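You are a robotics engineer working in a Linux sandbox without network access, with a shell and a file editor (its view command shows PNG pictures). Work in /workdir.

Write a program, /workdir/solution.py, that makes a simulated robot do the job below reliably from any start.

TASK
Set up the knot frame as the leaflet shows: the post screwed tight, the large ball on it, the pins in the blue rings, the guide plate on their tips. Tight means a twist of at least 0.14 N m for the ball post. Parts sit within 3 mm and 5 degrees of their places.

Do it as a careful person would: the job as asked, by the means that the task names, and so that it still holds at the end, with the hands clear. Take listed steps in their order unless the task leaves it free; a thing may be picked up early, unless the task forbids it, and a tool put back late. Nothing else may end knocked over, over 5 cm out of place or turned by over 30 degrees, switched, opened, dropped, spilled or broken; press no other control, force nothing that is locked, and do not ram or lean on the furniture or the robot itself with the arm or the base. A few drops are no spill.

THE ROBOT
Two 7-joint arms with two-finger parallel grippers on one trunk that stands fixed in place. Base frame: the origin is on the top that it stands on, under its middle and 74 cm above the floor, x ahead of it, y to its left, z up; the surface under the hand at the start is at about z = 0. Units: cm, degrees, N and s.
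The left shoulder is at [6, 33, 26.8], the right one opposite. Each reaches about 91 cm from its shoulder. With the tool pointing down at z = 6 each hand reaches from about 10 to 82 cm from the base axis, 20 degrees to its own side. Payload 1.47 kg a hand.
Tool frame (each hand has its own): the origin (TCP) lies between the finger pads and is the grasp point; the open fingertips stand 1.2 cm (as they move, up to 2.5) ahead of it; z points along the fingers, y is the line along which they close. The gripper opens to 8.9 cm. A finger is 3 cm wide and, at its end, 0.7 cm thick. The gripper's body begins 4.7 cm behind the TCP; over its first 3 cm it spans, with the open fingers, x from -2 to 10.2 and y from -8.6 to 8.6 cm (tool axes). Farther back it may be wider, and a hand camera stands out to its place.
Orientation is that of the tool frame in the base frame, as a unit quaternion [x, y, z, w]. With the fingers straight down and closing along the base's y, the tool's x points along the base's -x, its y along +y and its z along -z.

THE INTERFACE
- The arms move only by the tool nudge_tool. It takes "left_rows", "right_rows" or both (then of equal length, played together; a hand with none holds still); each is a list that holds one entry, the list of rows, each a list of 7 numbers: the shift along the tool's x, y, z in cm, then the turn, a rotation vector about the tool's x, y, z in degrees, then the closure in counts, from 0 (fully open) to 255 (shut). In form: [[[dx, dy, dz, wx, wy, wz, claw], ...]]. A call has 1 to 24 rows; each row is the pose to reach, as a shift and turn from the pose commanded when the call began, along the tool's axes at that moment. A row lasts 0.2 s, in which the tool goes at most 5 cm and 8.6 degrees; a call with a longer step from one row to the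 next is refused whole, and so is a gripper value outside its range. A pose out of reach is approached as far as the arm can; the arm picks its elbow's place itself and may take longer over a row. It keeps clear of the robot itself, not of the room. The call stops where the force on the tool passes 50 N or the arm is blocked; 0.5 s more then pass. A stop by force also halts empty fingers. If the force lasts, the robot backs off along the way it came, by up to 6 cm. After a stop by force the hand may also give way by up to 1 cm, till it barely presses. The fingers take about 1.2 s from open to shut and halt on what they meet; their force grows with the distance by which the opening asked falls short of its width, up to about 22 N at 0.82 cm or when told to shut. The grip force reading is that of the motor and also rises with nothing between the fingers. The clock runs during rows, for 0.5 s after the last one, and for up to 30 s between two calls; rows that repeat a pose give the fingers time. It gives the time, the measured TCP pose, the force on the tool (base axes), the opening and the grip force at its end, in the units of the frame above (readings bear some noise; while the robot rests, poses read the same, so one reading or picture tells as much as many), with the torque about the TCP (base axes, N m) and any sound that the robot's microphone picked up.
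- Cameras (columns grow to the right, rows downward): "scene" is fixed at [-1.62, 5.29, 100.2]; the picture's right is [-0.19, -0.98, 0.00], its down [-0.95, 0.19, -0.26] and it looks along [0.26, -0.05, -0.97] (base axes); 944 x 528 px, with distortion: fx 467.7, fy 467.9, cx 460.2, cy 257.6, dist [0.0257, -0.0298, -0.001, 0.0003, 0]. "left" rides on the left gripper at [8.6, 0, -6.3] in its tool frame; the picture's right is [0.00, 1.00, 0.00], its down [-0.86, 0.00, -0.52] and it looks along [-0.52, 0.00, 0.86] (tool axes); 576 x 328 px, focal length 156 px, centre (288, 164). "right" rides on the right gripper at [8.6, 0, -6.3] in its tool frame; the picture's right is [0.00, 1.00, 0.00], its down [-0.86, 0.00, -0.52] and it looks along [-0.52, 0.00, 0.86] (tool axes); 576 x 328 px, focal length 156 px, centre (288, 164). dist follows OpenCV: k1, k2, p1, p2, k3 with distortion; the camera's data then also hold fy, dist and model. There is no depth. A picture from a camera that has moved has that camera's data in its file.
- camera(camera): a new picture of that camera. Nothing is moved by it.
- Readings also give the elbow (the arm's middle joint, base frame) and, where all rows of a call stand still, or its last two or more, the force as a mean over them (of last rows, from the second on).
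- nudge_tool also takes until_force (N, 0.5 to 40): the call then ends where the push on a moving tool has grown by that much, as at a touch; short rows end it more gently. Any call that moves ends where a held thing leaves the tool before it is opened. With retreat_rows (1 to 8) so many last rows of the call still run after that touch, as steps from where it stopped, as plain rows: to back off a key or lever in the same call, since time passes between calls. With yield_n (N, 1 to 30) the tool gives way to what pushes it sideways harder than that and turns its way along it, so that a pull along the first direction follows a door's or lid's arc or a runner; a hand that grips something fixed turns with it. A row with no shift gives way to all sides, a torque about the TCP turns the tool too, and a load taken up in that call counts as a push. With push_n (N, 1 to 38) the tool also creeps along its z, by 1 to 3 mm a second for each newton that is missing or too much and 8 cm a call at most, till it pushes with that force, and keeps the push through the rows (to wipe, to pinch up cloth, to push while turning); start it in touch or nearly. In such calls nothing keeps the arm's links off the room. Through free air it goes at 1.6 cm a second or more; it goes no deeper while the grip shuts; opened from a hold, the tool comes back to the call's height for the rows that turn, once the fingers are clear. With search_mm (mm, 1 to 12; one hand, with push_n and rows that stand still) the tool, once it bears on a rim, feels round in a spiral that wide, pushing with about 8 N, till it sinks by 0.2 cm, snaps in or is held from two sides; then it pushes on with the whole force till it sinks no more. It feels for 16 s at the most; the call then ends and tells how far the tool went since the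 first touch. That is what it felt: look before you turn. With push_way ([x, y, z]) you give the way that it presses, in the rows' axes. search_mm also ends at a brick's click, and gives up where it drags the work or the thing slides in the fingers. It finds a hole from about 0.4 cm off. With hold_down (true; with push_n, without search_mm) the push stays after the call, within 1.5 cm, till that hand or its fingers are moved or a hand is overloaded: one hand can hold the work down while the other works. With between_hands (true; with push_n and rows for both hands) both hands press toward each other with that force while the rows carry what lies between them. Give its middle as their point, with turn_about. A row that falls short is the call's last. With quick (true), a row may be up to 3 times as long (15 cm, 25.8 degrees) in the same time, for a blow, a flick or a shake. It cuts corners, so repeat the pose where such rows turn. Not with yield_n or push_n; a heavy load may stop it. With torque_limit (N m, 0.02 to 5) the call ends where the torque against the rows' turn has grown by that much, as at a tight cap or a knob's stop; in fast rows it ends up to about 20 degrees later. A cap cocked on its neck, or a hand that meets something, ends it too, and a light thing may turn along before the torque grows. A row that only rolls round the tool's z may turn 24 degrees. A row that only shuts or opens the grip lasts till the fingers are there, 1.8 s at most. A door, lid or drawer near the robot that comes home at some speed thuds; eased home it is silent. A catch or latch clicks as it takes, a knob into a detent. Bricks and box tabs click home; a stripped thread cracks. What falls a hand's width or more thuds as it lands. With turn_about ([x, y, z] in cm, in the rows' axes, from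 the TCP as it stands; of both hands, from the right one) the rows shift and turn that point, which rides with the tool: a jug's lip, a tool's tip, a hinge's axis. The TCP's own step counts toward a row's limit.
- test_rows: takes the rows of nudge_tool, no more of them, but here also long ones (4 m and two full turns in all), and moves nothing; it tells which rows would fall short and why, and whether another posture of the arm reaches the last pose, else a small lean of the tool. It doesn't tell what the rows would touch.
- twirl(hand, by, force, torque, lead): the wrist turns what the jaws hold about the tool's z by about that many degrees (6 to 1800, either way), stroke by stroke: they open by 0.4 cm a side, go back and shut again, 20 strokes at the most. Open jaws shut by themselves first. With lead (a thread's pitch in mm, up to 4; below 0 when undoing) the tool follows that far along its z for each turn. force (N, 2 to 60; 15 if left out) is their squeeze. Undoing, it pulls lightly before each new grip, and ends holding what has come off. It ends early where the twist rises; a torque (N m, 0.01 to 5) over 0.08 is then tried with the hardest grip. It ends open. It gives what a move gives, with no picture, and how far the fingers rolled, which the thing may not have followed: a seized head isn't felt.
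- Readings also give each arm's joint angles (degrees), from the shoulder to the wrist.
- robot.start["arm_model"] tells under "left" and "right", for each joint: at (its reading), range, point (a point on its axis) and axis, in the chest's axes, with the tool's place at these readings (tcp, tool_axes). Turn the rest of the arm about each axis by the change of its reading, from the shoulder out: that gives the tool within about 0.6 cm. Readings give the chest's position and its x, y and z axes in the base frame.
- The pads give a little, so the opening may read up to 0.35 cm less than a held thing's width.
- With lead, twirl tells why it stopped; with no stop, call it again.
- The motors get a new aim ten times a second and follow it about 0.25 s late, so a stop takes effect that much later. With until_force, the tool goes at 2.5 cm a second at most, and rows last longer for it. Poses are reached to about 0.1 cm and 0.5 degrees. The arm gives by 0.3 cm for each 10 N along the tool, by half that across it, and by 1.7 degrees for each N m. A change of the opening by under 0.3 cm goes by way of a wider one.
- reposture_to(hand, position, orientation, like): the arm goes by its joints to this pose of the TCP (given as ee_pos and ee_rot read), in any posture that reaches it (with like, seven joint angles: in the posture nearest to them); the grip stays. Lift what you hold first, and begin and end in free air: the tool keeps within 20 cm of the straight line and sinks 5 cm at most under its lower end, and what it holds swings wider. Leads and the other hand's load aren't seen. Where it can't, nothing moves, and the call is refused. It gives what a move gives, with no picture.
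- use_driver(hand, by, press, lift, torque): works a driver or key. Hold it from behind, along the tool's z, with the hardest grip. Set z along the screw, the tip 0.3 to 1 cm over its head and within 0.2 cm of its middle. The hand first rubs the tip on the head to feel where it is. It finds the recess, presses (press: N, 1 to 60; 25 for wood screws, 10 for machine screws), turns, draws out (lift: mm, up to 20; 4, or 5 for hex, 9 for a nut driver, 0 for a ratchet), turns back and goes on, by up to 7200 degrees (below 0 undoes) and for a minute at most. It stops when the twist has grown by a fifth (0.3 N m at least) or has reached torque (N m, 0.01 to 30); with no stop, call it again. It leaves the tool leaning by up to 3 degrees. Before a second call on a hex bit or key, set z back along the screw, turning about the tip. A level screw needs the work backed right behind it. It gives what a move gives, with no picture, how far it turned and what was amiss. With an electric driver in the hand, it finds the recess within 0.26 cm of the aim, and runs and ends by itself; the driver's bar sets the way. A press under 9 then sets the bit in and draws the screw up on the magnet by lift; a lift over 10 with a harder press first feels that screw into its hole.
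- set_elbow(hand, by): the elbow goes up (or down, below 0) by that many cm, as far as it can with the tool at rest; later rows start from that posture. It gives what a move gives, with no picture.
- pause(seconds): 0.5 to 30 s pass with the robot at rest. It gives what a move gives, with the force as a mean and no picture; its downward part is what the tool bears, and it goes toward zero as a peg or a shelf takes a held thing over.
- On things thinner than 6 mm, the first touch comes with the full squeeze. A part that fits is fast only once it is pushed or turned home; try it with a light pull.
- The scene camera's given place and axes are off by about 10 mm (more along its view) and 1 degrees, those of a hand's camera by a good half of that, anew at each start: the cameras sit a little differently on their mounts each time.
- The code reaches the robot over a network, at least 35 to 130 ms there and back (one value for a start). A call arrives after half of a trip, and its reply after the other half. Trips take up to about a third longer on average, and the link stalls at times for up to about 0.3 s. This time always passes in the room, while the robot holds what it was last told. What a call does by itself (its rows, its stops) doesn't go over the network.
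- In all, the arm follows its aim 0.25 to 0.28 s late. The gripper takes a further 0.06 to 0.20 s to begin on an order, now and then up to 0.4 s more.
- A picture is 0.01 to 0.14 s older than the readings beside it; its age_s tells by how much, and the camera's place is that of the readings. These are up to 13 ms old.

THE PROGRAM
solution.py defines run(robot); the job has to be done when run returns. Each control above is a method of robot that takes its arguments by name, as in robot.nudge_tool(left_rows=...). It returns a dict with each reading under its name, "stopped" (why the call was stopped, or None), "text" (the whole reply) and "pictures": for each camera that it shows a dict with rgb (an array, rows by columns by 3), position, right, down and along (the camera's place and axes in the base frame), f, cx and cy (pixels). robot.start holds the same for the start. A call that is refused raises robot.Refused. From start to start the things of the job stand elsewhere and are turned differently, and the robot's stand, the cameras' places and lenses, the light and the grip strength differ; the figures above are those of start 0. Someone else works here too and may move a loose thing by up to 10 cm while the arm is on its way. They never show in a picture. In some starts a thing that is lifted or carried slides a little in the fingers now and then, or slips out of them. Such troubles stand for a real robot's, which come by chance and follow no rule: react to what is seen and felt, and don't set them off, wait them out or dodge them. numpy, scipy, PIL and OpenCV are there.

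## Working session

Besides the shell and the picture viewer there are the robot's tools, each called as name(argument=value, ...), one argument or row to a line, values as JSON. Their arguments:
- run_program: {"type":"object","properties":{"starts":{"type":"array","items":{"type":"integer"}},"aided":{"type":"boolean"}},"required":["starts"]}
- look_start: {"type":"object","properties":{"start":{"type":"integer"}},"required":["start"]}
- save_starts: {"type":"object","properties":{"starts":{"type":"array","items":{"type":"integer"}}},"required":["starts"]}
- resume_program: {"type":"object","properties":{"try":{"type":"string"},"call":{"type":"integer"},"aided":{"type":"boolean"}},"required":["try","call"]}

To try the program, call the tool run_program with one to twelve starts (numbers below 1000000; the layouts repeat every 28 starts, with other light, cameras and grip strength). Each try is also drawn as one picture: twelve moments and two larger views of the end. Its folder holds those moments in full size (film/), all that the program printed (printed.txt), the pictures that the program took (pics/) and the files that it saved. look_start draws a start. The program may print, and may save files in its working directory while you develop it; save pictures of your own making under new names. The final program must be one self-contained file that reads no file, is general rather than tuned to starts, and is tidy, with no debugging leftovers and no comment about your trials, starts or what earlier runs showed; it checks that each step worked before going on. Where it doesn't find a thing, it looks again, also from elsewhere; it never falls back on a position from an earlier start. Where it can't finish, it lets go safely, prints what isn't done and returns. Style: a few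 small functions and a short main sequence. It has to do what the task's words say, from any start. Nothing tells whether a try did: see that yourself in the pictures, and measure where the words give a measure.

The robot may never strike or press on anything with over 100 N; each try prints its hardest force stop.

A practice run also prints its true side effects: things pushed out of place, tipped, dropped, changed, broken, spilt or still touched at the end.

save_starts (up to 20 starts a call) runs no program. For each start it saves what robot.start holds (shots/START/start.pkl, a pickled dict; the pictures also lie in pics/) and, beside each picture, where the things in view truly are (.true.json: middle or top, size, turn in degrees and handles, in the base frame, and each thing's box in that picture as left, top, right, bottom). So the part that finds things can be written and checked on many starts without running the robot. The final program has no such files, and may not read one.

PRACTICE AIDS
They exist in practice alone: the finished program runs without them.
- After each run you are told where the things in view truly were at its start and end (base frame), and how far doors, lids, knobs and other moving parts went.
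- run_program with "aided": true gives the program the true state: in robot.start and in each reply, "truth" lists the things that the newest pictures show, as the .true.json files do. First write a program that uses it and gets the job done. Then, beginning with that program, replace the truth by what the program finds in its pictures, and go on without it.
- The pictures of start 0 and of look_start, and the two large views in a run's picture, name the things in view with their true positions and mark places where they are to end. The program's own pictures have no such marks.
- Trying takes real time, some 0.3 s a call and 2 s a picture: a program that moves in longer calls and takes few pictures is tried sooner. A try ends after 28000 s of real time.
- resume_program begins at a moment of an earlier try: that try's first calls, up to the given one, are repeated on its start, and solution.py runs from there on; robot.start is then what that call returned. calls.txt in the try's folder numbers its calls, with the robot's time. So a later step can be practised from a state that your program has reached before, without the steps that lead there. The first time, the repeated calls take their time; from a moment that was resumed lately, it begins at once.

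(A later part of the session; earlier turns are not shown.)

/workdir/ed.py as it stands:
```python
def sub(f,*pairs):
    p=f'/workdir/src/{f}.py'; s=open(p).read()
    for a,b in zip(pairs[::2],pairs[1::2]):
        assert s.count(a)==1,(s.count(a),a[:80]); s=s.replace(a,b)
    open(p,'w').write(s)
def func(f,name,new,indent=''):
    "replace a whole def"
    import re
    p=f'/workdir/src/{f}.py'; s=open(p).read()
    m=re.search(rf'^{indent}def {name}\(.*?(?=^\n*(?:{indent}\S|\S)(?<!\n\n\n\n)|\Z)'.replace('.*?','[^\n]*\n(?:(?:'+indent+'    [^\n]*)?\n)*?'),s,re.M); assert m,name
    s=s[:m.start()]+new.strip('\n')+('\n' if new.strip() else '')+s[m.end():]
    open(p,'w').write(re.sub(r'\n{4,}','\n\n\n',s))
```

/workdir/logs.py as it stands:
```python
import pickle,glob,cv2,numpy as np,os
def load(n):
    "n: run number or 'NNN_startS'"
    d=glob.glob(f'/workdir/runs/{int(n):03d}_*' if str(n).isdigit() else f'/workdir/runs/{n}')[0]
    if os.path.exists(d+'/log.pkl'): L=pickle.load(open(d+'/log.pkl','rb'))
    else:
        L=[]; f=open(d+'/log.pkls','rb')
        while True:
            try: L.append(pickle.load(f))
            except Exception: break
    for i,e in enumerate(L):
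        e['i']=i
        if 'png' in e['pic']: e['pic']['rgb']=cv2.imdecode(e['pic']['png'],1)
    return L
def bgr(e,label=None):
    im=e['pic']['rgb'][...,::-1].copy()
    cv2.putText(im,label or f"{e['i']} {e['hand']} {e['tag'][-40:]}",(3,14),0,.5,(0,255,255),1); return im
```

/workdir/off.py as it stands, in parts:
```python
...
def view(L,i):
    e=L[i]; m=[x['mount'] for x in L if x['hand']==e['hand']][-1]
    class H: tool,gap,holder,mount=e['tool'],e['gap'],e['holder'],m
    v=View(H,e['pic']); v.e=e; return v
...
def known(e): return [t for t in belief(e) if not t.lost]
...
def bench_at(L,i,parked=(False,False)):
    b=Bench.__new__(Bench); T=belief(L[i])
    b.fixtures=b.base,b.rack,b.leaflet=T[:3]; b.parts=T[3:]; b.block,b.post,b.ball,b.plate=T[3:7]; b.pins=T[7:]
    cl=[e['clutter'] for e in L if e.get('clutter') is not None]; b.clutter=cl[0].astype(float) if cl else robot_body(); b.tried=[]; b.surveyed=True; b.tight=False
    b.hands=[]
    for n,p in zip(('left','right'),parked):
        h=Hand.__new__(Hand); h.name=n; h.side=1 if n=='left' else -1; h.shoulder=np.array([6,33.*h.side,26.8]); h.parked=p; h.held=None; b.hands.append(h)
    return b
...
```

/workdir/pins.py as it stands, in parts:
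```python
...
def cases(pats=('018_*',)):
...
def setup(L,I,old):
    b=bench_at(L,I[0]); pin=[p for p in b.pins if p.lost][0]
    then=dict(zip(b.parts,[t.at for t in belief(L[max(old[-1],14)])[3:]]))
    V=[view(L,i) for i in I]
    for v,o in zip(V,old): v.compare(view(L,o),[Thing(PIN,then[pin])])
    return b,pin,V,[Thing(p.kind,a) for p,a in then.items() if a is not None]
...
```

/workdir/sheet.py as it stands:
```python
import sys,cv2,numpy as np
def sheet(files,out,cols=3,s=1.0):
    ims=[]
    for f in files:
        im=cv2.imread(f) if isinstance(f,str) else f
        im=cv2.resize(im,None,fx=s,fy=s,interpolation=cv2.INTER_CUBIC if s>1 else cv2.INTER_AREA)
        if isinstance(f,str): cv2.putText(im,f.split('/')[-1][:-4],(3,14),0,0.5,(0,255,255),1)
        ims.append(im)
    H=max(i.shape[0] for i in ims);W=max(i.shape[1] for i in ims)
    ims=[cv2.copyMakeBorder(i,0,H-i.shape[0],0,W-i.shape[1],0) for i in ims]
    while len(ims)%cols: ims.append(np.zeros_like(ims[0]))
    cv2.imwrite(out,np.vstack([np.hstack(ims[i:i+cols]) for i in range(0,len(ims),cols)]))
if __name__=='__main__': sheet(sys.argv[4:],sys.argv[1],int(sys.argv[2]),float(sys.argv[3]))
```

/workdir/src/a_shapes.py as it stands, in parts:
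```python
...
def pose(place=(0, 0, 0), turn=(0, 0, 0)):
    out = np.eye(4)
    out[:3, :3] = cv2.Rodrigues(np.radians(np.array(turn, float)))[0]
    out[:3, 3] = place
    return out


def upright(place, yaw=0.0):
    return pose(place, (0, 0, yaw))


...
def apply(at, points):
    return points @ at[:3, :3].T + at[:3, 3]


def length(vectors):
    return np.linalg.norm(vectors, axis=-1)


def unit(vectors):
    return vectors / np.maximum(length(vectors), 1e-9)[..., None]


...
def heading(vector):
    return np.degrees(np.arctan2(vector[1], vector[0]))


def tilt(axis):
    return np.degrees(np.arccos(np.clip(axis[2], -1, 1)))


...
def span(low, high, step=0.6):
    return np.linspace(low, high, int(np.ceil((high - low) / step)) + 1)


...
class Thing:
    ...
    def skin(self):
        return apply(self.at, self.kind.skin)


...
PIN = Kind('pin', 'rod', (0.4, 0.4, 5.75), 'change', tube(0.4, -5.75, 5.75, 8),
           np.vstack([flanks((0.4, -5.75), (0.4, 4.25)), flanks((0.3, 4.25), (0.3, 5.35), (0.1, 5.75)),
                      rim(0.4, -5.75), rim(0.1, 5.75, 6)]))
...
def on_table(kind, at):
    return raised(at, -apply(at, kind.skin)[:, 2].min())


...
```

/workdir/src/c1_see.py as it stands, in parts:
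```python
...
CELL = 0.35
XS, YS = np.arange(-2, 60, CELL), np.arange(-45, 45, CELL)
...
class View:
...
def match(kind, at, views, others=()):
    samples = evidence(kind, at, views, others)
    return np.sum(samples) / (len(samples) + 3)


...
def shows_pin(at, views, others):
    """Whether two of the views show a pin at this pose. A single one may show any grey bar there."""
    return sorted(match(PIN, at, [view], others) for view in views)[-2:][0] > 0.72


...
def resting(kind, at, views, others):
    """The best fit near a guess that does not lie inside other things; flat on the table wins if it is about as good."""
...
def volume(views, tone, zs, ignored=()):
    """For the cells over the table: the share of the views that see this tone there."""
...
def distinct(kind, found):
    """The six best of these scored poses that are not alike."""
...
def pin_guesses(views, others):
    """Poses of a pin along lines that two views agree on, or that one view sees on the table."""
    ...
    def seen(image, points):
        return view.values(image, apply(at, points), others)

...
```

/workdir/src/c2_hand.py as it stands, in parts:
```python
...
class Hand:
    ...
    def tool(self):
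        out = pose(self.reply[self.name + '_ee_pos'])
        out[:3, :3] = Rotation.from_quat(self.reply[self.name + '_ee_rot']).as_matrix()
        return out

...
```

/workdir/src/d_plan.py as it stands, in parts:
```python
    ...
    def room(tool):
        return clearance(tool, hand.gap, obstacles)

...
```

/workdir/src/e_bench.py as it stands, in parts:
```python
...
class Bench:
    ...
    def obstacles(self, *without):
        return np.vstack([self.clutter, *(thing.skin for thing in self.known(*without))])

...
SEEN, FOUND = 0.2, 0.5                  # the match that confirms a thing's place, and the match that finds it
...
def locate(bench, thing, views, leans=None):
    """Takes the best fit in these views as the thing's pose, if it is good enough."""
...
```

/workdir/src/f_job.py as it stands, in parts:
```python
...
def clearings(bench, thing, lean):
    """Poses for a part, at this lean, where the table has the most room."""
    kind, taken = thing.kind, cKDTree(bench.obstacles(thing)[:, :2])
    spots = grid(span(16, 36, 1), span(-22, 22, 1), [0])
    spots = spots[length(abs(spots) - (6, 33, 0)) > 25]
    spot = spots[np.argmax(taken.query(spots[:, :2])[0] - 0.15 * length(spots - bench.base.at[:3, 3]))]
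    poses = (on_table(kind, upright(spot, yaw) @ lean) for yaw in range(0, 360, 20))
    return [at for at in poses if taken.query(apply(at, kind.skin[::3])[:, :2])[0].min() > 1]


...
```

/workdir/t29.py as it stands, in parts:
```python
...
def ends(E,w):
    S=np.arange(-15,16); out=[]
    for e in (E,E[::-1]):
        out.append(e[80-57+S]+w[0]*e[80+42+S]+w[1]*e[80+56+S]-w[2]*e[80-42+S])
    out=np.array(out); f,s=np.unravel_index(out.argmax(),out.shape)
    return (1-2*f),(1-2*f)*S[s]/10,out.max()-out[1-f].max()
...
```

```bash
cd /workdir && python3 - <<'E'
from ed import *
sub('f_job', """    poses = (on_table(kind, upright(spot, yaw) @ lean) for yaw in range(0, 360, 20))
""", """    yaws = 70 * len(bench.tried) + np.array([0, 20, 40, 180, 200, 220])
    poses = (on_table(kind, upright(spot, yaw) @ lean) for yaw in yaws)
""", '''"""Poses for a part, at this lean, where the table has the most room."""''', '''"""Poses for a part, at this lean, where the table has the most room; turned another way each time."""''')
E
cat pins.py t26.py; cat > t35.py <<'E'
from off import *
import glob
# plain orbits (no change map) while a pin is lost: what do guesses give?
for run in sys.argv[1:]:
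    L=load(run); i=0; seen=set()
    while i<len(L):
        e=L[i]; j=i
        while j<len(L) and j<i+3 and L[j]['tag']==e['tag'] and L[j]['hand']==e['hand']: j+=1
        b=bench_at(L,i); lost=[p for p in b.pins if p.lost and p.at is not None]
        if 'orbit' in e['tag'] and 'search' in e['tag'] and lost and j-i>1:
            key=(tuple(e['tool'][:3,3].round()//2),str([t['centre'] for t in e['truth'] if t['name']=='frame pin'][:1]))
            if key not in seen:
                seen.add(key); V=[view(L,k) for k in range(i,j)]; pin=lost[0]; K=b.known(pin); taken=cKDTree(b.obstacles(pin))
                stray={tuple(t['centre']):t['tilt'] for v in V for t in v.e['truth'] if t['name']=='frame pin' and all(p.lost or length(p.at[:3,3]-t['centre'])>.6 for p in b.pins)}
                fits=[resting(PIN,at,V,K) for at in pin_guesses(V,K)]
                fits=[(s,at) for s,at in fits if np.median(taken.query(apply(at,PIN.skin[::3]))[0])>.3 and shows_pin(at,V,K) and s>FOUND]
                s,at=max(fits,key=lambda f:f[0],default=(0,None))
                c=min(stray,key=lambda c:length(np.array(c)-e['tool'][:3,3])) if stray else None
                res='none' if at is None else (f'ok {s:.2f} {length(at[:3,3]-c):.1f}' if c and length(at[:3,3]-c)<1.5 else f'PHANTOM {s:.2f} {at[:3,3]} {tilt(at[:3,2]):.0f}')
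                print(run,i,'z',round(e['tool'][2,3]),'dist',round(length((np.array(c)-e['tool'][:3,3])[:2])) if c else '-','tilt',stray.get(c),res)
        i=j
E
(python3 t35.py 020_start7 020_start9 021_start1 > /tmp/a.txt &  python3 t35.py 020_start13 020_start5 >/tmp/b.txt; wait); cat /tmp/a.txt /tmp/b.txt | cut -c5-
```

```text
"offline cases of lost pins"
from off import *
import glob,os,pickle
def cases(pats=('018_*',)):
  for d in sorted(sum((glob.glob('runs/'+p) for p in pats),[])):
    n=os.path.basename(d); L=load(n); G=[];cur=[]
    for e in L:
        if e['tag'].endswith('retake'):
            if cur and (e['i']!=cur[-1]+1 or e['hand']!=L[cur[-1]]['hand'] or len(cur)==3): G.append(cur); cur=[]
            cur.append(e['i'])
    if cur: G.append(cur)
    seen=set()
    for I in G:
        b=bench_at(L,I[0]); lost=[p for p in b.pins if p.lost]
        if not lost: continue
        def ok(e): return not e['tag'].endswith(('retake','search orbit')) and all(not l and a[2,2]>.999 for nm,a,l in e['belief'] if nm=='pin' and a is not None) 
        old=[]
        for i in I:
            c=[e['i'] for e in L[:i] if e['hand']==L[i]['hand'] and abs(e['tool']-L[i]['tool']).max()<.35 and (ok(e) or e['i']<12) and not any(t['name']=='frame pin' and t['tilt']>5 and t['tilt']<170 for t in e['truth'])]
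            old.append(c[-1] if c else None)
        if None in old: continue
        tr={tuple(t['centre']):t for i in I for t in L[i]['truth'] if t['name']=='frame pin' and 5<t['tilt']<170}
        key=(tuple(np.round(list(tr),0).ravel()),tuple(np.round(L[I[0]]['tool'][:3,3]/3)))
        if key in seen or not tr: continue
        seen.add(key)
        yield n,L,I,old,list(tr.values())
def setup(L,I,old):
    b=bench_at(L,I[0]); pin=[p for p in b.pins if p.lost][0]
    then=dict(zip(b.parts,[t.at for t in belief(L[max(old[-1],14)])[3:]]))
    V=[view(L,i) for i in I]
    for v,o in zip(V,old): v.compare(view(L,o),[Thing(PIN,then[pin])])
    return b,pin,V,[Thing(p.kind,a) for p,a in then.items() if a is not None]
if __name__=='__main__':
    ims=[]
    for n,L,I,old,tr in cases():
        b,pin,V,gh=setup(L,I,old); r=locate(b,pin,V,gh)
        e=min(length(pin.at[:3,3]-t['centre']) for t in tr)
        print(n,I,old,[(t['centre'],t['tilt']) for t in tr],r,round(e,1))
        if e>1.5 and len(ims)<12: ims+=[np.dstack([np.clip(v.rgb[...,1]*.6+255*v.tones['change']*k,0,255) for k in(0,0,1)]).astype(np.uint8) for v in V]
    sheet(ims,'v/a.png',3,1.0)
from pins import *
for n,L,I,old,tr in cases():
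    b,pin,V,gh=setup(L,I,old); r=locate(b,pin,V); t=min(tr,key=lambda t:length(pin.at[:3,3]-t['centre']))
    print(n,I,r,(pin.at[:3,3]-t['centre']).round(1) if r else '',round(tilt(pin.at[:3,2])),t['tilt'])
start7 75 z 22 dist 3 tilt 21 PHANTOM 0.74 [37.96  0.18  0.4 ] 90
start7 78 z 22 dist 2 tilt 21 PHANTOM 0.91 [-6.19 26.31  5.74] 171
start7 84 z 22 dist 20 tilt 21 none
start7 87 z 22 dist 26 tilt 21 none
start7 90 z 22 dist 13 tilt 21 PHANTOM 0.95 [23.43 59.7   0.4 ] 90
start7 93 z 26 dist 17 tilt 21 PHANTOM 0.91 [46.63  9.24  0.4 ] 90
start7 96 z 26 dist 24 tilt 21 none
start7 99 z 22 dist 11 tilt 21 PHANTOM 0.84 [46.78 11.24  0.4 ] 90
start7 102 z 22 dist 23 tilt 21 PHANTOM 0.88 [50.06 17.67  7.44] 21
start7 105 z 22 dist 31 tilt 21 PHANTOM 0.83 [22.06 16.82  4.61] 105
start1 59 z 22 dist 5 tilt 114 PHANTOM 0.89 [-10.72  25.18   5.75] 180
start1 62 z 22 dist 7 tilt 114 none
start1 65 z 22 dist 15 tilt 114 ok 0.89 0.8
start1 71 z 26 dist 24 tilt 114 PHANTOM 0.81 [ 27.91 -20.08   2.09] 89
start1 74 z 22 dist 9 tilt 114 ok 0.69 1.0
start1 77 z 26 dist 13 tilt 114 ok 0.86 0.3
start1 80 z 26 dist 24 tilt 114 PHANTOM 0.75 [ 23.72 -53.56   3.43] 93
start1 83 z 22 dist 16 tilt 114 PHANTOM 0.91 [26.68 41.06  0.4 ] 90
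start1 86 z 22 dist 25 tilt 114 PHANTOM 0.79 [20.43 38.42  2.41] 91
start1 89 z 22 dist 34 tilt 114 PHANTOM 0.82 [42.72 -6.95  0.4 ] 90
start5 107 z 34 dist 15 tilt 6 PHANTOM 0.75 [ 28.44 -12.59   1.79] 76
start5 110 z 22 dist 23 tilt 6 PHANTOM 0.86 [61.37 28.28  0.4 ] 90
start5 113 z 22 dist 42 tilt 6 none
start5 116 z 22 dist 4 tilt 6 PHANTOM 0.51 [ 28.24 -12.54   0.83] 93
start5 119 z 26 dist 27 tilt 6 PHANTOM 0.95 [23.29 49.61  0.4 ] 90
start5 122 z 26 dist 41 tilt 6 PHANTOM 0.93 [ 52.23 -19.37   0.4 ] 90
start5 125 z 26 dist 15 tilt 6 PHANTOM 0.89 [ 26.18 -64.28   7.75] 0
start5 128 z 22 dist 21 tilt 6 none
start5 131 z 22 dist 45 tilt 6 PHANTOM 0.89 [53.76 34.75  0.4 ] 90
start5 134 z 22 dist 8 tilt 6 PHANTOM 0.60 [ 28.61 -12.52   0.87] 88
start5 158 z 22 dist 21 tilt 6 PHANTOM 0.89 [61.19 28.23  0.4 ] 90
start5 173 z 26 dist 41 tilt 6 PHANTOM 0.90 [ 52.42 -20.5    0.4 ] 90
start5 206 z 22 dist 23 tilt 6 PHANTOM 0.90 [63.61 28.23  0.4 ] 90
start5 209 z 22 dist 22 tilt 6 PHANTOM 0.88 [50.38 -3.41  0.4 ] 90
start5 212 z 22 dist 45 tilt 6 PHANTOM 0.84 [22.68 35.    1.64] 91
start5 215 z 22 dist 7 tilt 6 PHANTOM 0.92 [ 32.24 -63.99   7.25] 0
start5 218 z 22 dist 28 tilt 6 PHANTOM 0.95 [23.21 54.06  0.4 ] 90
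start5 302 z 22 dist 22 tilt 6 none
start5 401 z 22 dist 12 tilt 6 PHANTOM 0.78 [54.29  4.52  8.33] 149
```

```bash
cd /workdir && cat > t26.py <<'E'
from pins import *
for n,L,I,old,tr in cases(sys.argv[1:]):
    b,pin,V,gh=setup(L,I,old); r=locate(b,pin,V); t=min(tr,key=lambda t:length(pin.at[:3,3]-t['centre']))
    print(n,I,old,'z%d'%V[0].tool[2,3],t['centre'],t['tilt'],r,(pin.at[:3,3]-t['centre']).round(1) if r else '',round(tilt(pin.at[:3,2])))
E
(python3 t26.py 020_start7 021_start1 020_start9 > /tmp/a.txt &  python3 t26.py 020_start13 >/tmp/b.txt; wait); cat /tmp/a.txt /tmp/b.txt | cut -c5-
```

```text
start7 [60, 61, 62] [51, 52, 53] z15 [26.0, 3.9, 8.7] 21 False  0
start7 [63, 64, 65] [6, 7, 8] z31 [26.0, 3.9, 8.7] 21 True [ 0.3  0.1 -1.7] 0
start7 [111, 112, 113] [51, 52, 53] z15 [26.0, 3.9, 8.7] 21 True [-0.  -0.   0.1] 21
start7 [131, 132, 133] [122, 123, 124] z17 [36.6, -2.3, 0.4] 90 True [-0.3 -0.2  0. ] 90
start7 [145, 146, 147] [122, 123, 124] z17 [35.7, 20.9, 0.4] 90 True [-0.  -0.1  0. ] 90
start7 [151, 152, 153] [6, 7, 8] z31 [42.2, 15.5, 0.4] 90 True [-0.2 -0.   0. ] 90
start9 [70, 71, 72] [49, 50, 51] z15 [27.7, -18.8, 0.4] 90 True [ 0.2 -0.3  0. ] 90
start9 [84, 85, 86] [49, 50, 51] z15 [17.4, 7.1, 0.4] 90 True [ 0.3 -0.2  0. ] 90
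start9 [107, 108, 109] [98, 99, 100] z17 [-29.3, 0.4, -73.6] 90 False  0
start9 [110, 111, 112] [6, 7, 8] z32 [-29.3, 0.4, -73.6] 90 True [ 56.6 -14.6  85.5] 14
start9 [116, 117] [0, 1] z31 [-29.3, 0.4, -73.6] 90 False  14
start1 [44, 45, 46] [29, 30, 31] z17 [21.1, 5.5, 2.5] 114 False  0
start1 [47, 48, 49] [6, 7, 8] z32 [21.1, 5.5, 2.5] 114 True [ 3.3 -7.2  8.1] 31
start1 [53, 54, 55] [0, 1, 2] z31 [21.1, 5.5, 2.5] 114 True [1.  1.3 3.2] 29
start13 [60, 61, 62] [51, 52, 53] z15 [25.8, -9.7, 8.8] 9 False  0
start13 [63, 64, 65] [6, 7, 8] z31 [25.8, -9.7, 8.8] 9 True [-0.4  0.6 -1.5] 11
start13 [79, 80, 81] [51, 52, 53] z15 [23.1, 8.3, 0.4] 90 True [ 0.  -0.3  0. ] 90
start13 [96, 97, 98] [51, 52, 53] z15 [18.9, 7.6, 0.4] 90 True [ 0.3 -0.2  0. ] 90
start13 [114, 115, 116] [51, 52, 53] z15 [18.1, 7.1, 0.4] 90 True [0.  0.2 0. ] 90
```

```bash
cd /workdir && cat > t36.py <<'E'
from pins import *
ims=[]
for run,I,old in (('021_start1',[44,45,46],[29,30,31]),('020_start7',[60,61,62],[51,52,53]),('020_start13',[60,61,62],[51,52,53])):
    L=load(run); b,pin,V,gh=setup(L,I,old)
    ims+=[np.dstack([np.clip(v.rgb[...,2-c]*.9+90*v.tones['change']*k,0,255) for c,k in enumerate((0,0,1))]).astype(np.uint8) for v in V]
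    K=b.known(pin); print(run,[(at[:3,3].round(1),round(tilt(at[:3,2])),[round(match(PIN,at,[v],K),2) for v in V]) for at in pin_guesses(V,K)][:4])
sheet(ims,'v/a.png',3,1.0)
E
python3 t36.py
```

```text
021_start1 [(array([21. ,  4.9,  1.4]), 113, [np.float32(0.78), np.float32(0.8), np.float32(0.83)]), (array([21.2,  3.8,  1.5]), 67, [np.float32(0.66), np.float32(0.72), np.float32(0.7)]), (array([20.6,  3.3,  0.4]), 90, [np.float32(0.72), np.float32(0.79), np.float32(0.48)]), (array([22.1,  2.2,  5.1]), 22, [np.float32(0.91), np.float32(0.72), np.float32(0.16)])]
020_start7 [(array([27.6,  0.9,  1.3]), 25, [np.float32(0.64), np.float64(0.0), np.float32(0.65)]), (array([27. ,  1.2,  2.6]), 26, [np.float32(0.63), np.float64(0.0), np.float32(0.65)]), (array([ 0.6, -0.7,  5.8]), 67, [np.float64(0.0), np.float64(0.0), np.float32(0.56)]), (array([-0.8, -0.6,  5.1]), 67, [np.float64(0.0), np.float64(0.0), np.float32(0.54)])]
020_start13 [(array([-27.7,   6.2,   5.5]), 99, [np.float64(0.0), np.float32(0.66), np.float64(0.0)]), (array([-24.4,   5.7,   6.4]), 99, [np.float64(0.0), np.float32(0.65), np.float64(0.0)]), (array([-11. ,  13. ,   0.4]), 90, [np.float64(0.0), np.float32(0.53), np.float64(0.0)]), (array([-37. ,   7.6,   4.1]), 72, [np.float64(0.0), np.float32(0.51), np.float64(0.0)])]
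```

View /workdir/v/a.png

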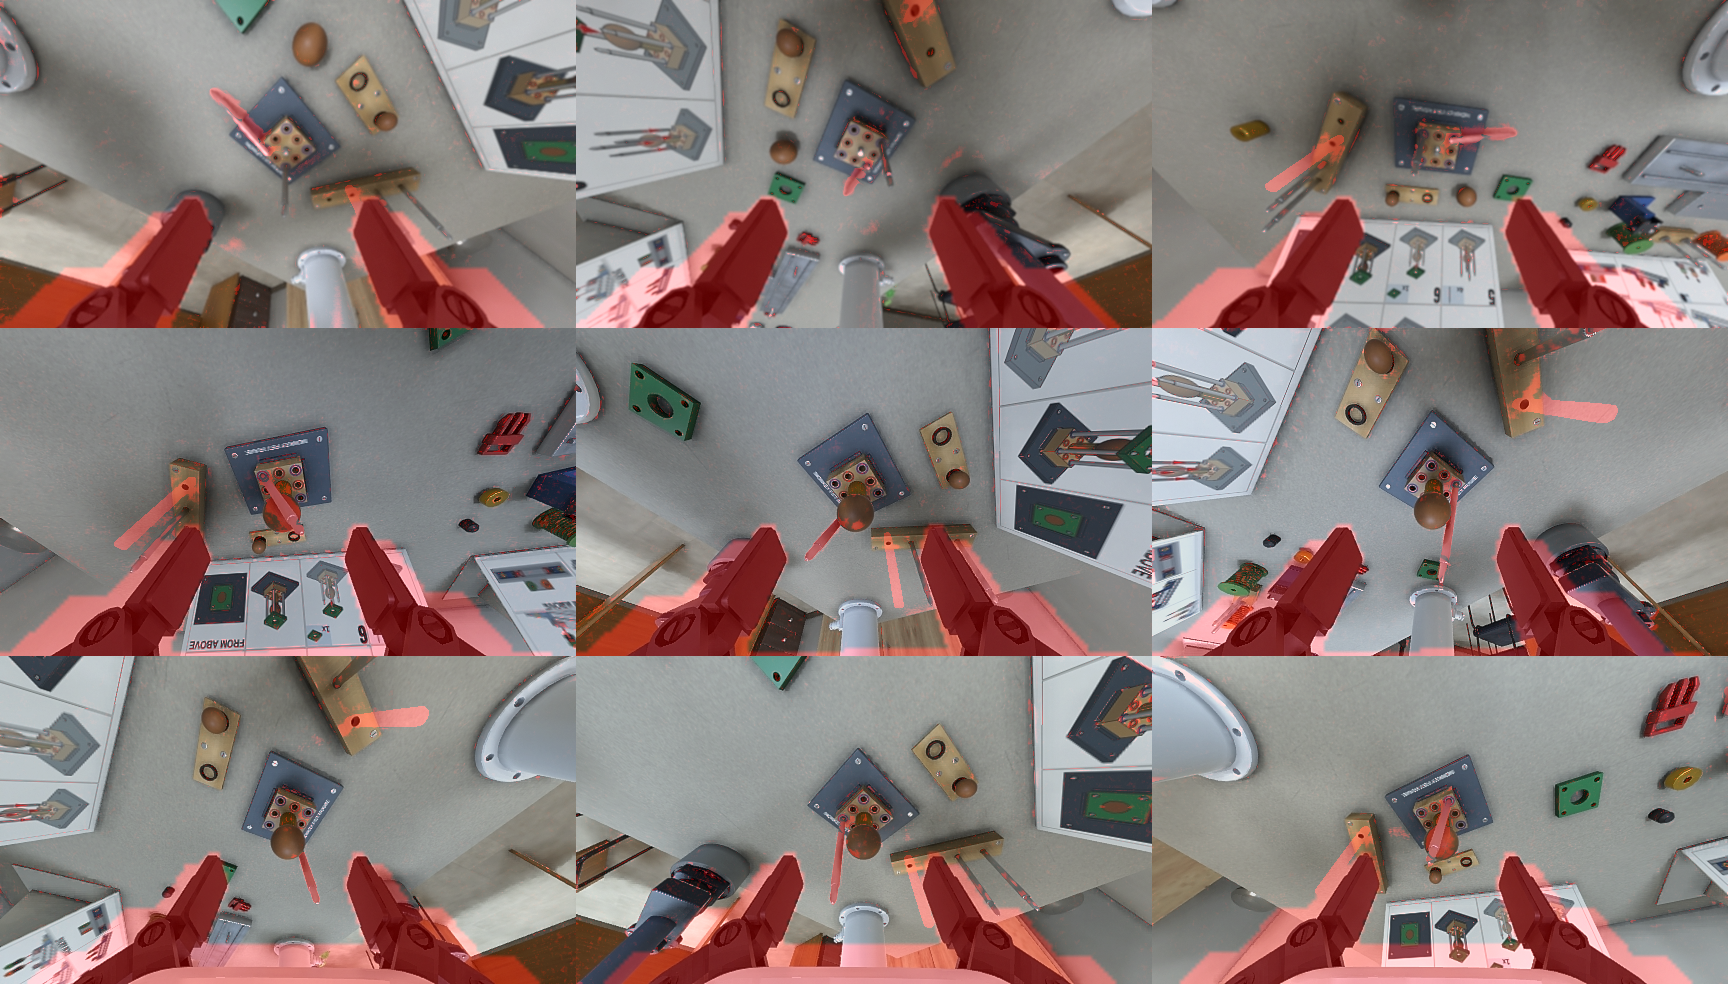

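```bash
cd /workdir && cat > t37.py <<'E'
from pins import *
import pins as P_, off
G=off.__dict__
old_guesses=pin_guesses
def new_guesses(views, others):
    zs, random = np.arange(0.3, 14, CELL), np.random.default_rng(0)
    cells = volume(views, 'change', zs, [thing for thing in others if thing.kind is PIN])
    seeds = np.argwhere(cells > 0.6)
    a, b = seeds[random.integers(len(seeds), size=(2, 400000))]
    a, b = (ends[(abs(length(b - a) * CELL - 7) < 4)][:20000] for ends in (a, b))
    samples = (a + b)[:, None] / 2 + unit(b - a)[:, None] * span(-5.4, 5.4)[:, None] / CELL
    scores = map_coordinates(cells, samples.T, order=1).mean(0)
    found=[]
    for i in np.argsort(-scores)[:NT]:
        at = upright((XS[0], YS[0], zs[0]) + (a[i] + b[i]) / 2 * CELL, heading(b[i] - a[i])) @ pose(turn=(0, tilt(unit(b[i] - a[i])), 0))
        found.append((match(PIN, at, views, others)+scores[i], at))
    G['NS']=len(seeds)
    return distinct(PIN, found)
NT=300
from scipy.ndimage import map_coordinates
if __name__=='__main__':
  for n,L,I,old,tr in cases(sys.argv[1:]):
    if tr[0]['centre'][2]<0: continue
    out=[]
    for g in (old_guesses,new_guesses):
        G['pin_guesses']=g
        b,pin,V,gh=setup(L,I,old); t0=time.time(); r=locate(b,pin,V); t=min(tr,key=lambda t:length(pin.at[:3,3]-t['centre']))
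        out.append(f"{length(pin.at[:3,3]-t['centre']):.1f}/{min(tilt(pin.at[:3,2]),180-tilt(pin.at[:3,2])):.0f}" if r else '-')
    print(n,I[0],'z%d'%V[0].tool[2,3],t['tilt'],out,G['NS'],round(time.time()-t0,1),flush=True)
E
(python3 t37.py 020_start7 021_start1 020_start9 018_start5 018_start9 > /tmp/a.txt &  python3 t37.py 020_start13 018_start13 018_start7 >/tmp/b.txt; wait); cat /tmp/a.txt /tmp/b.txt | sed 's/start//'
```

```text
018_5 626 z15 90 ['0.1/90', '-'] 2215 1.3
018_5 629 z32 90 ['3.4/0', '3.4/0'] 45630 1.6
018_5 635 z32 90 ['10.9/28', '6.4/0'] 53703 1.6
018_5 647 z15 90 ['0.1/90', '0.2/90'] 5053 1.6
018_5 710 z15 90 ['0.1/90', '0.1/90'] 5835 1.6
018_9 60 z15 90 ['0.0/90', '0.2/90'] 2852 1.6
020_7 60 z15 21 ['-', '-'] 2444 1.3
020_7 63 z31 21 ['1.8/0', '1.8/0'] 38270 1.5
020_7 111 z15 21 ['0.1/21', '-'] 3168 1.2
020_7 131 z17 90 ['0.4/90', '0.5/90'] 3684 1.7
020_7 145 z17 90 ['0.1/90', '0.2/90'] 2882 1.6
020_7 151 z31 90 ['0.2/90', '0.3/90'] 40788 1.5
020_9 70 z15 90 ['0.4/90', '0.4/90'] 2346 1.5
020_9 84 z15 90 ['0.4/90', '0.4/90'] 2254 1.3
021_1 44 z17 114 ['-', '0.3/69'] 2980 1.1
021_1 47 z32 114 ['11.3/31', '9.1/33'] 30360 1.4
021_1 53 z31 114 ['3.6/29', '3.7/18'] 32997 1.3
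018_13 68 z15 90 ['0.2/88', '0.4/88'] 3108 1.7
018_13 88 z17 104 ['0.4/75', '0.6/82'] 2411 1.2
018_13 108 z17 68 ['0.6/64', '0.8/69'] 4955 1.6
018_13 114 z32 68 ['1.4/57', '10.9/0'] 40693 1.6
018_13 120 z31 68 ['-', '-'] 32909 1.5
018_13 171 z18 68 ['0.1/77', '0.2/67'] 10098 1.5
018_13 177 z31 68 ['1.6/52', '10.9/0'] 53617 1.5
018_13 183 z31 104 ['1.3/77', '3.9/78'] 44486 1.4
018_7 76 z15 90 ['0.1/90', '0.2/90'] 3521 1.6
018_7 90 z15 90 ['0.3/90', '-'] 2141 1.2
018_7 140 z31 90 ['0.0/90', '0.5/90'] 45872 1.6
018_7 146 z32 90 ['5.5/33', '12.0/18'] 62708 1.6
020_13 60 z15 9 ['-', '-'] 2011 1.2
020_13 63 z31 9 ['1.7/11', '0.5/9'] 33079 1.6
020_13 79 z15 90 ['0.3/90', '0.3/90'] 3161 1.4
020_13 96 z15 90 ['0.3/90', '0.3/90'] 3338 1.4
020_13 114 z15 90 ['0.2/90', '0.3/90'] 3297 1.4
```

```bash
cd /workdir && ls && wc -l src/*.py && cat build.sh
```

```text
aid.py
ba.py
build.sh
c0.npy
col.py
ed.py
lib0.py
logs.py
off.py
old
pics
pins.py
runs
scen
sheet.py
shots
show.sh
solution.py
src
start0
strips.py
t1.py
t10.py
t11.py
t12.py
t13.py
t14.py
t15.py
t16.py
t17.py
t18.py
t19.py
t2.py
t20.py
t21.py
t22.py
t23.py
t24.py
t25.py
t26.py
t27.py
t28.py
t29.py
t3.py
t30.py
t31.py
t32.py
t33.py
t34.py
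t35.py
t36.py
t37.py
t4.py
t5.py
t6.py
t7.py
t8.py
t9.py
tools_view.py
v
  273 src/a_shapes.py
  398 src/c1_see.py
  131 src/c2_hand.py
  143 src/d_plan.py
  229 src/e_bench.py
  310 src/f_job.py
  116 src/z_debug.py
 1600 total
#!/bin/sh
# build.sh final | dev [scenario file]
cd /workdir
cat src/a_shapes.py src/c1_see.py src/c2_hand.py src/d_plan.py src/e_bench.py src/f_job.py > solution.py
[ "$1" = dev ] && cat src/z_debug.py $2 >> solution.py
python3 -c "import solution"
```

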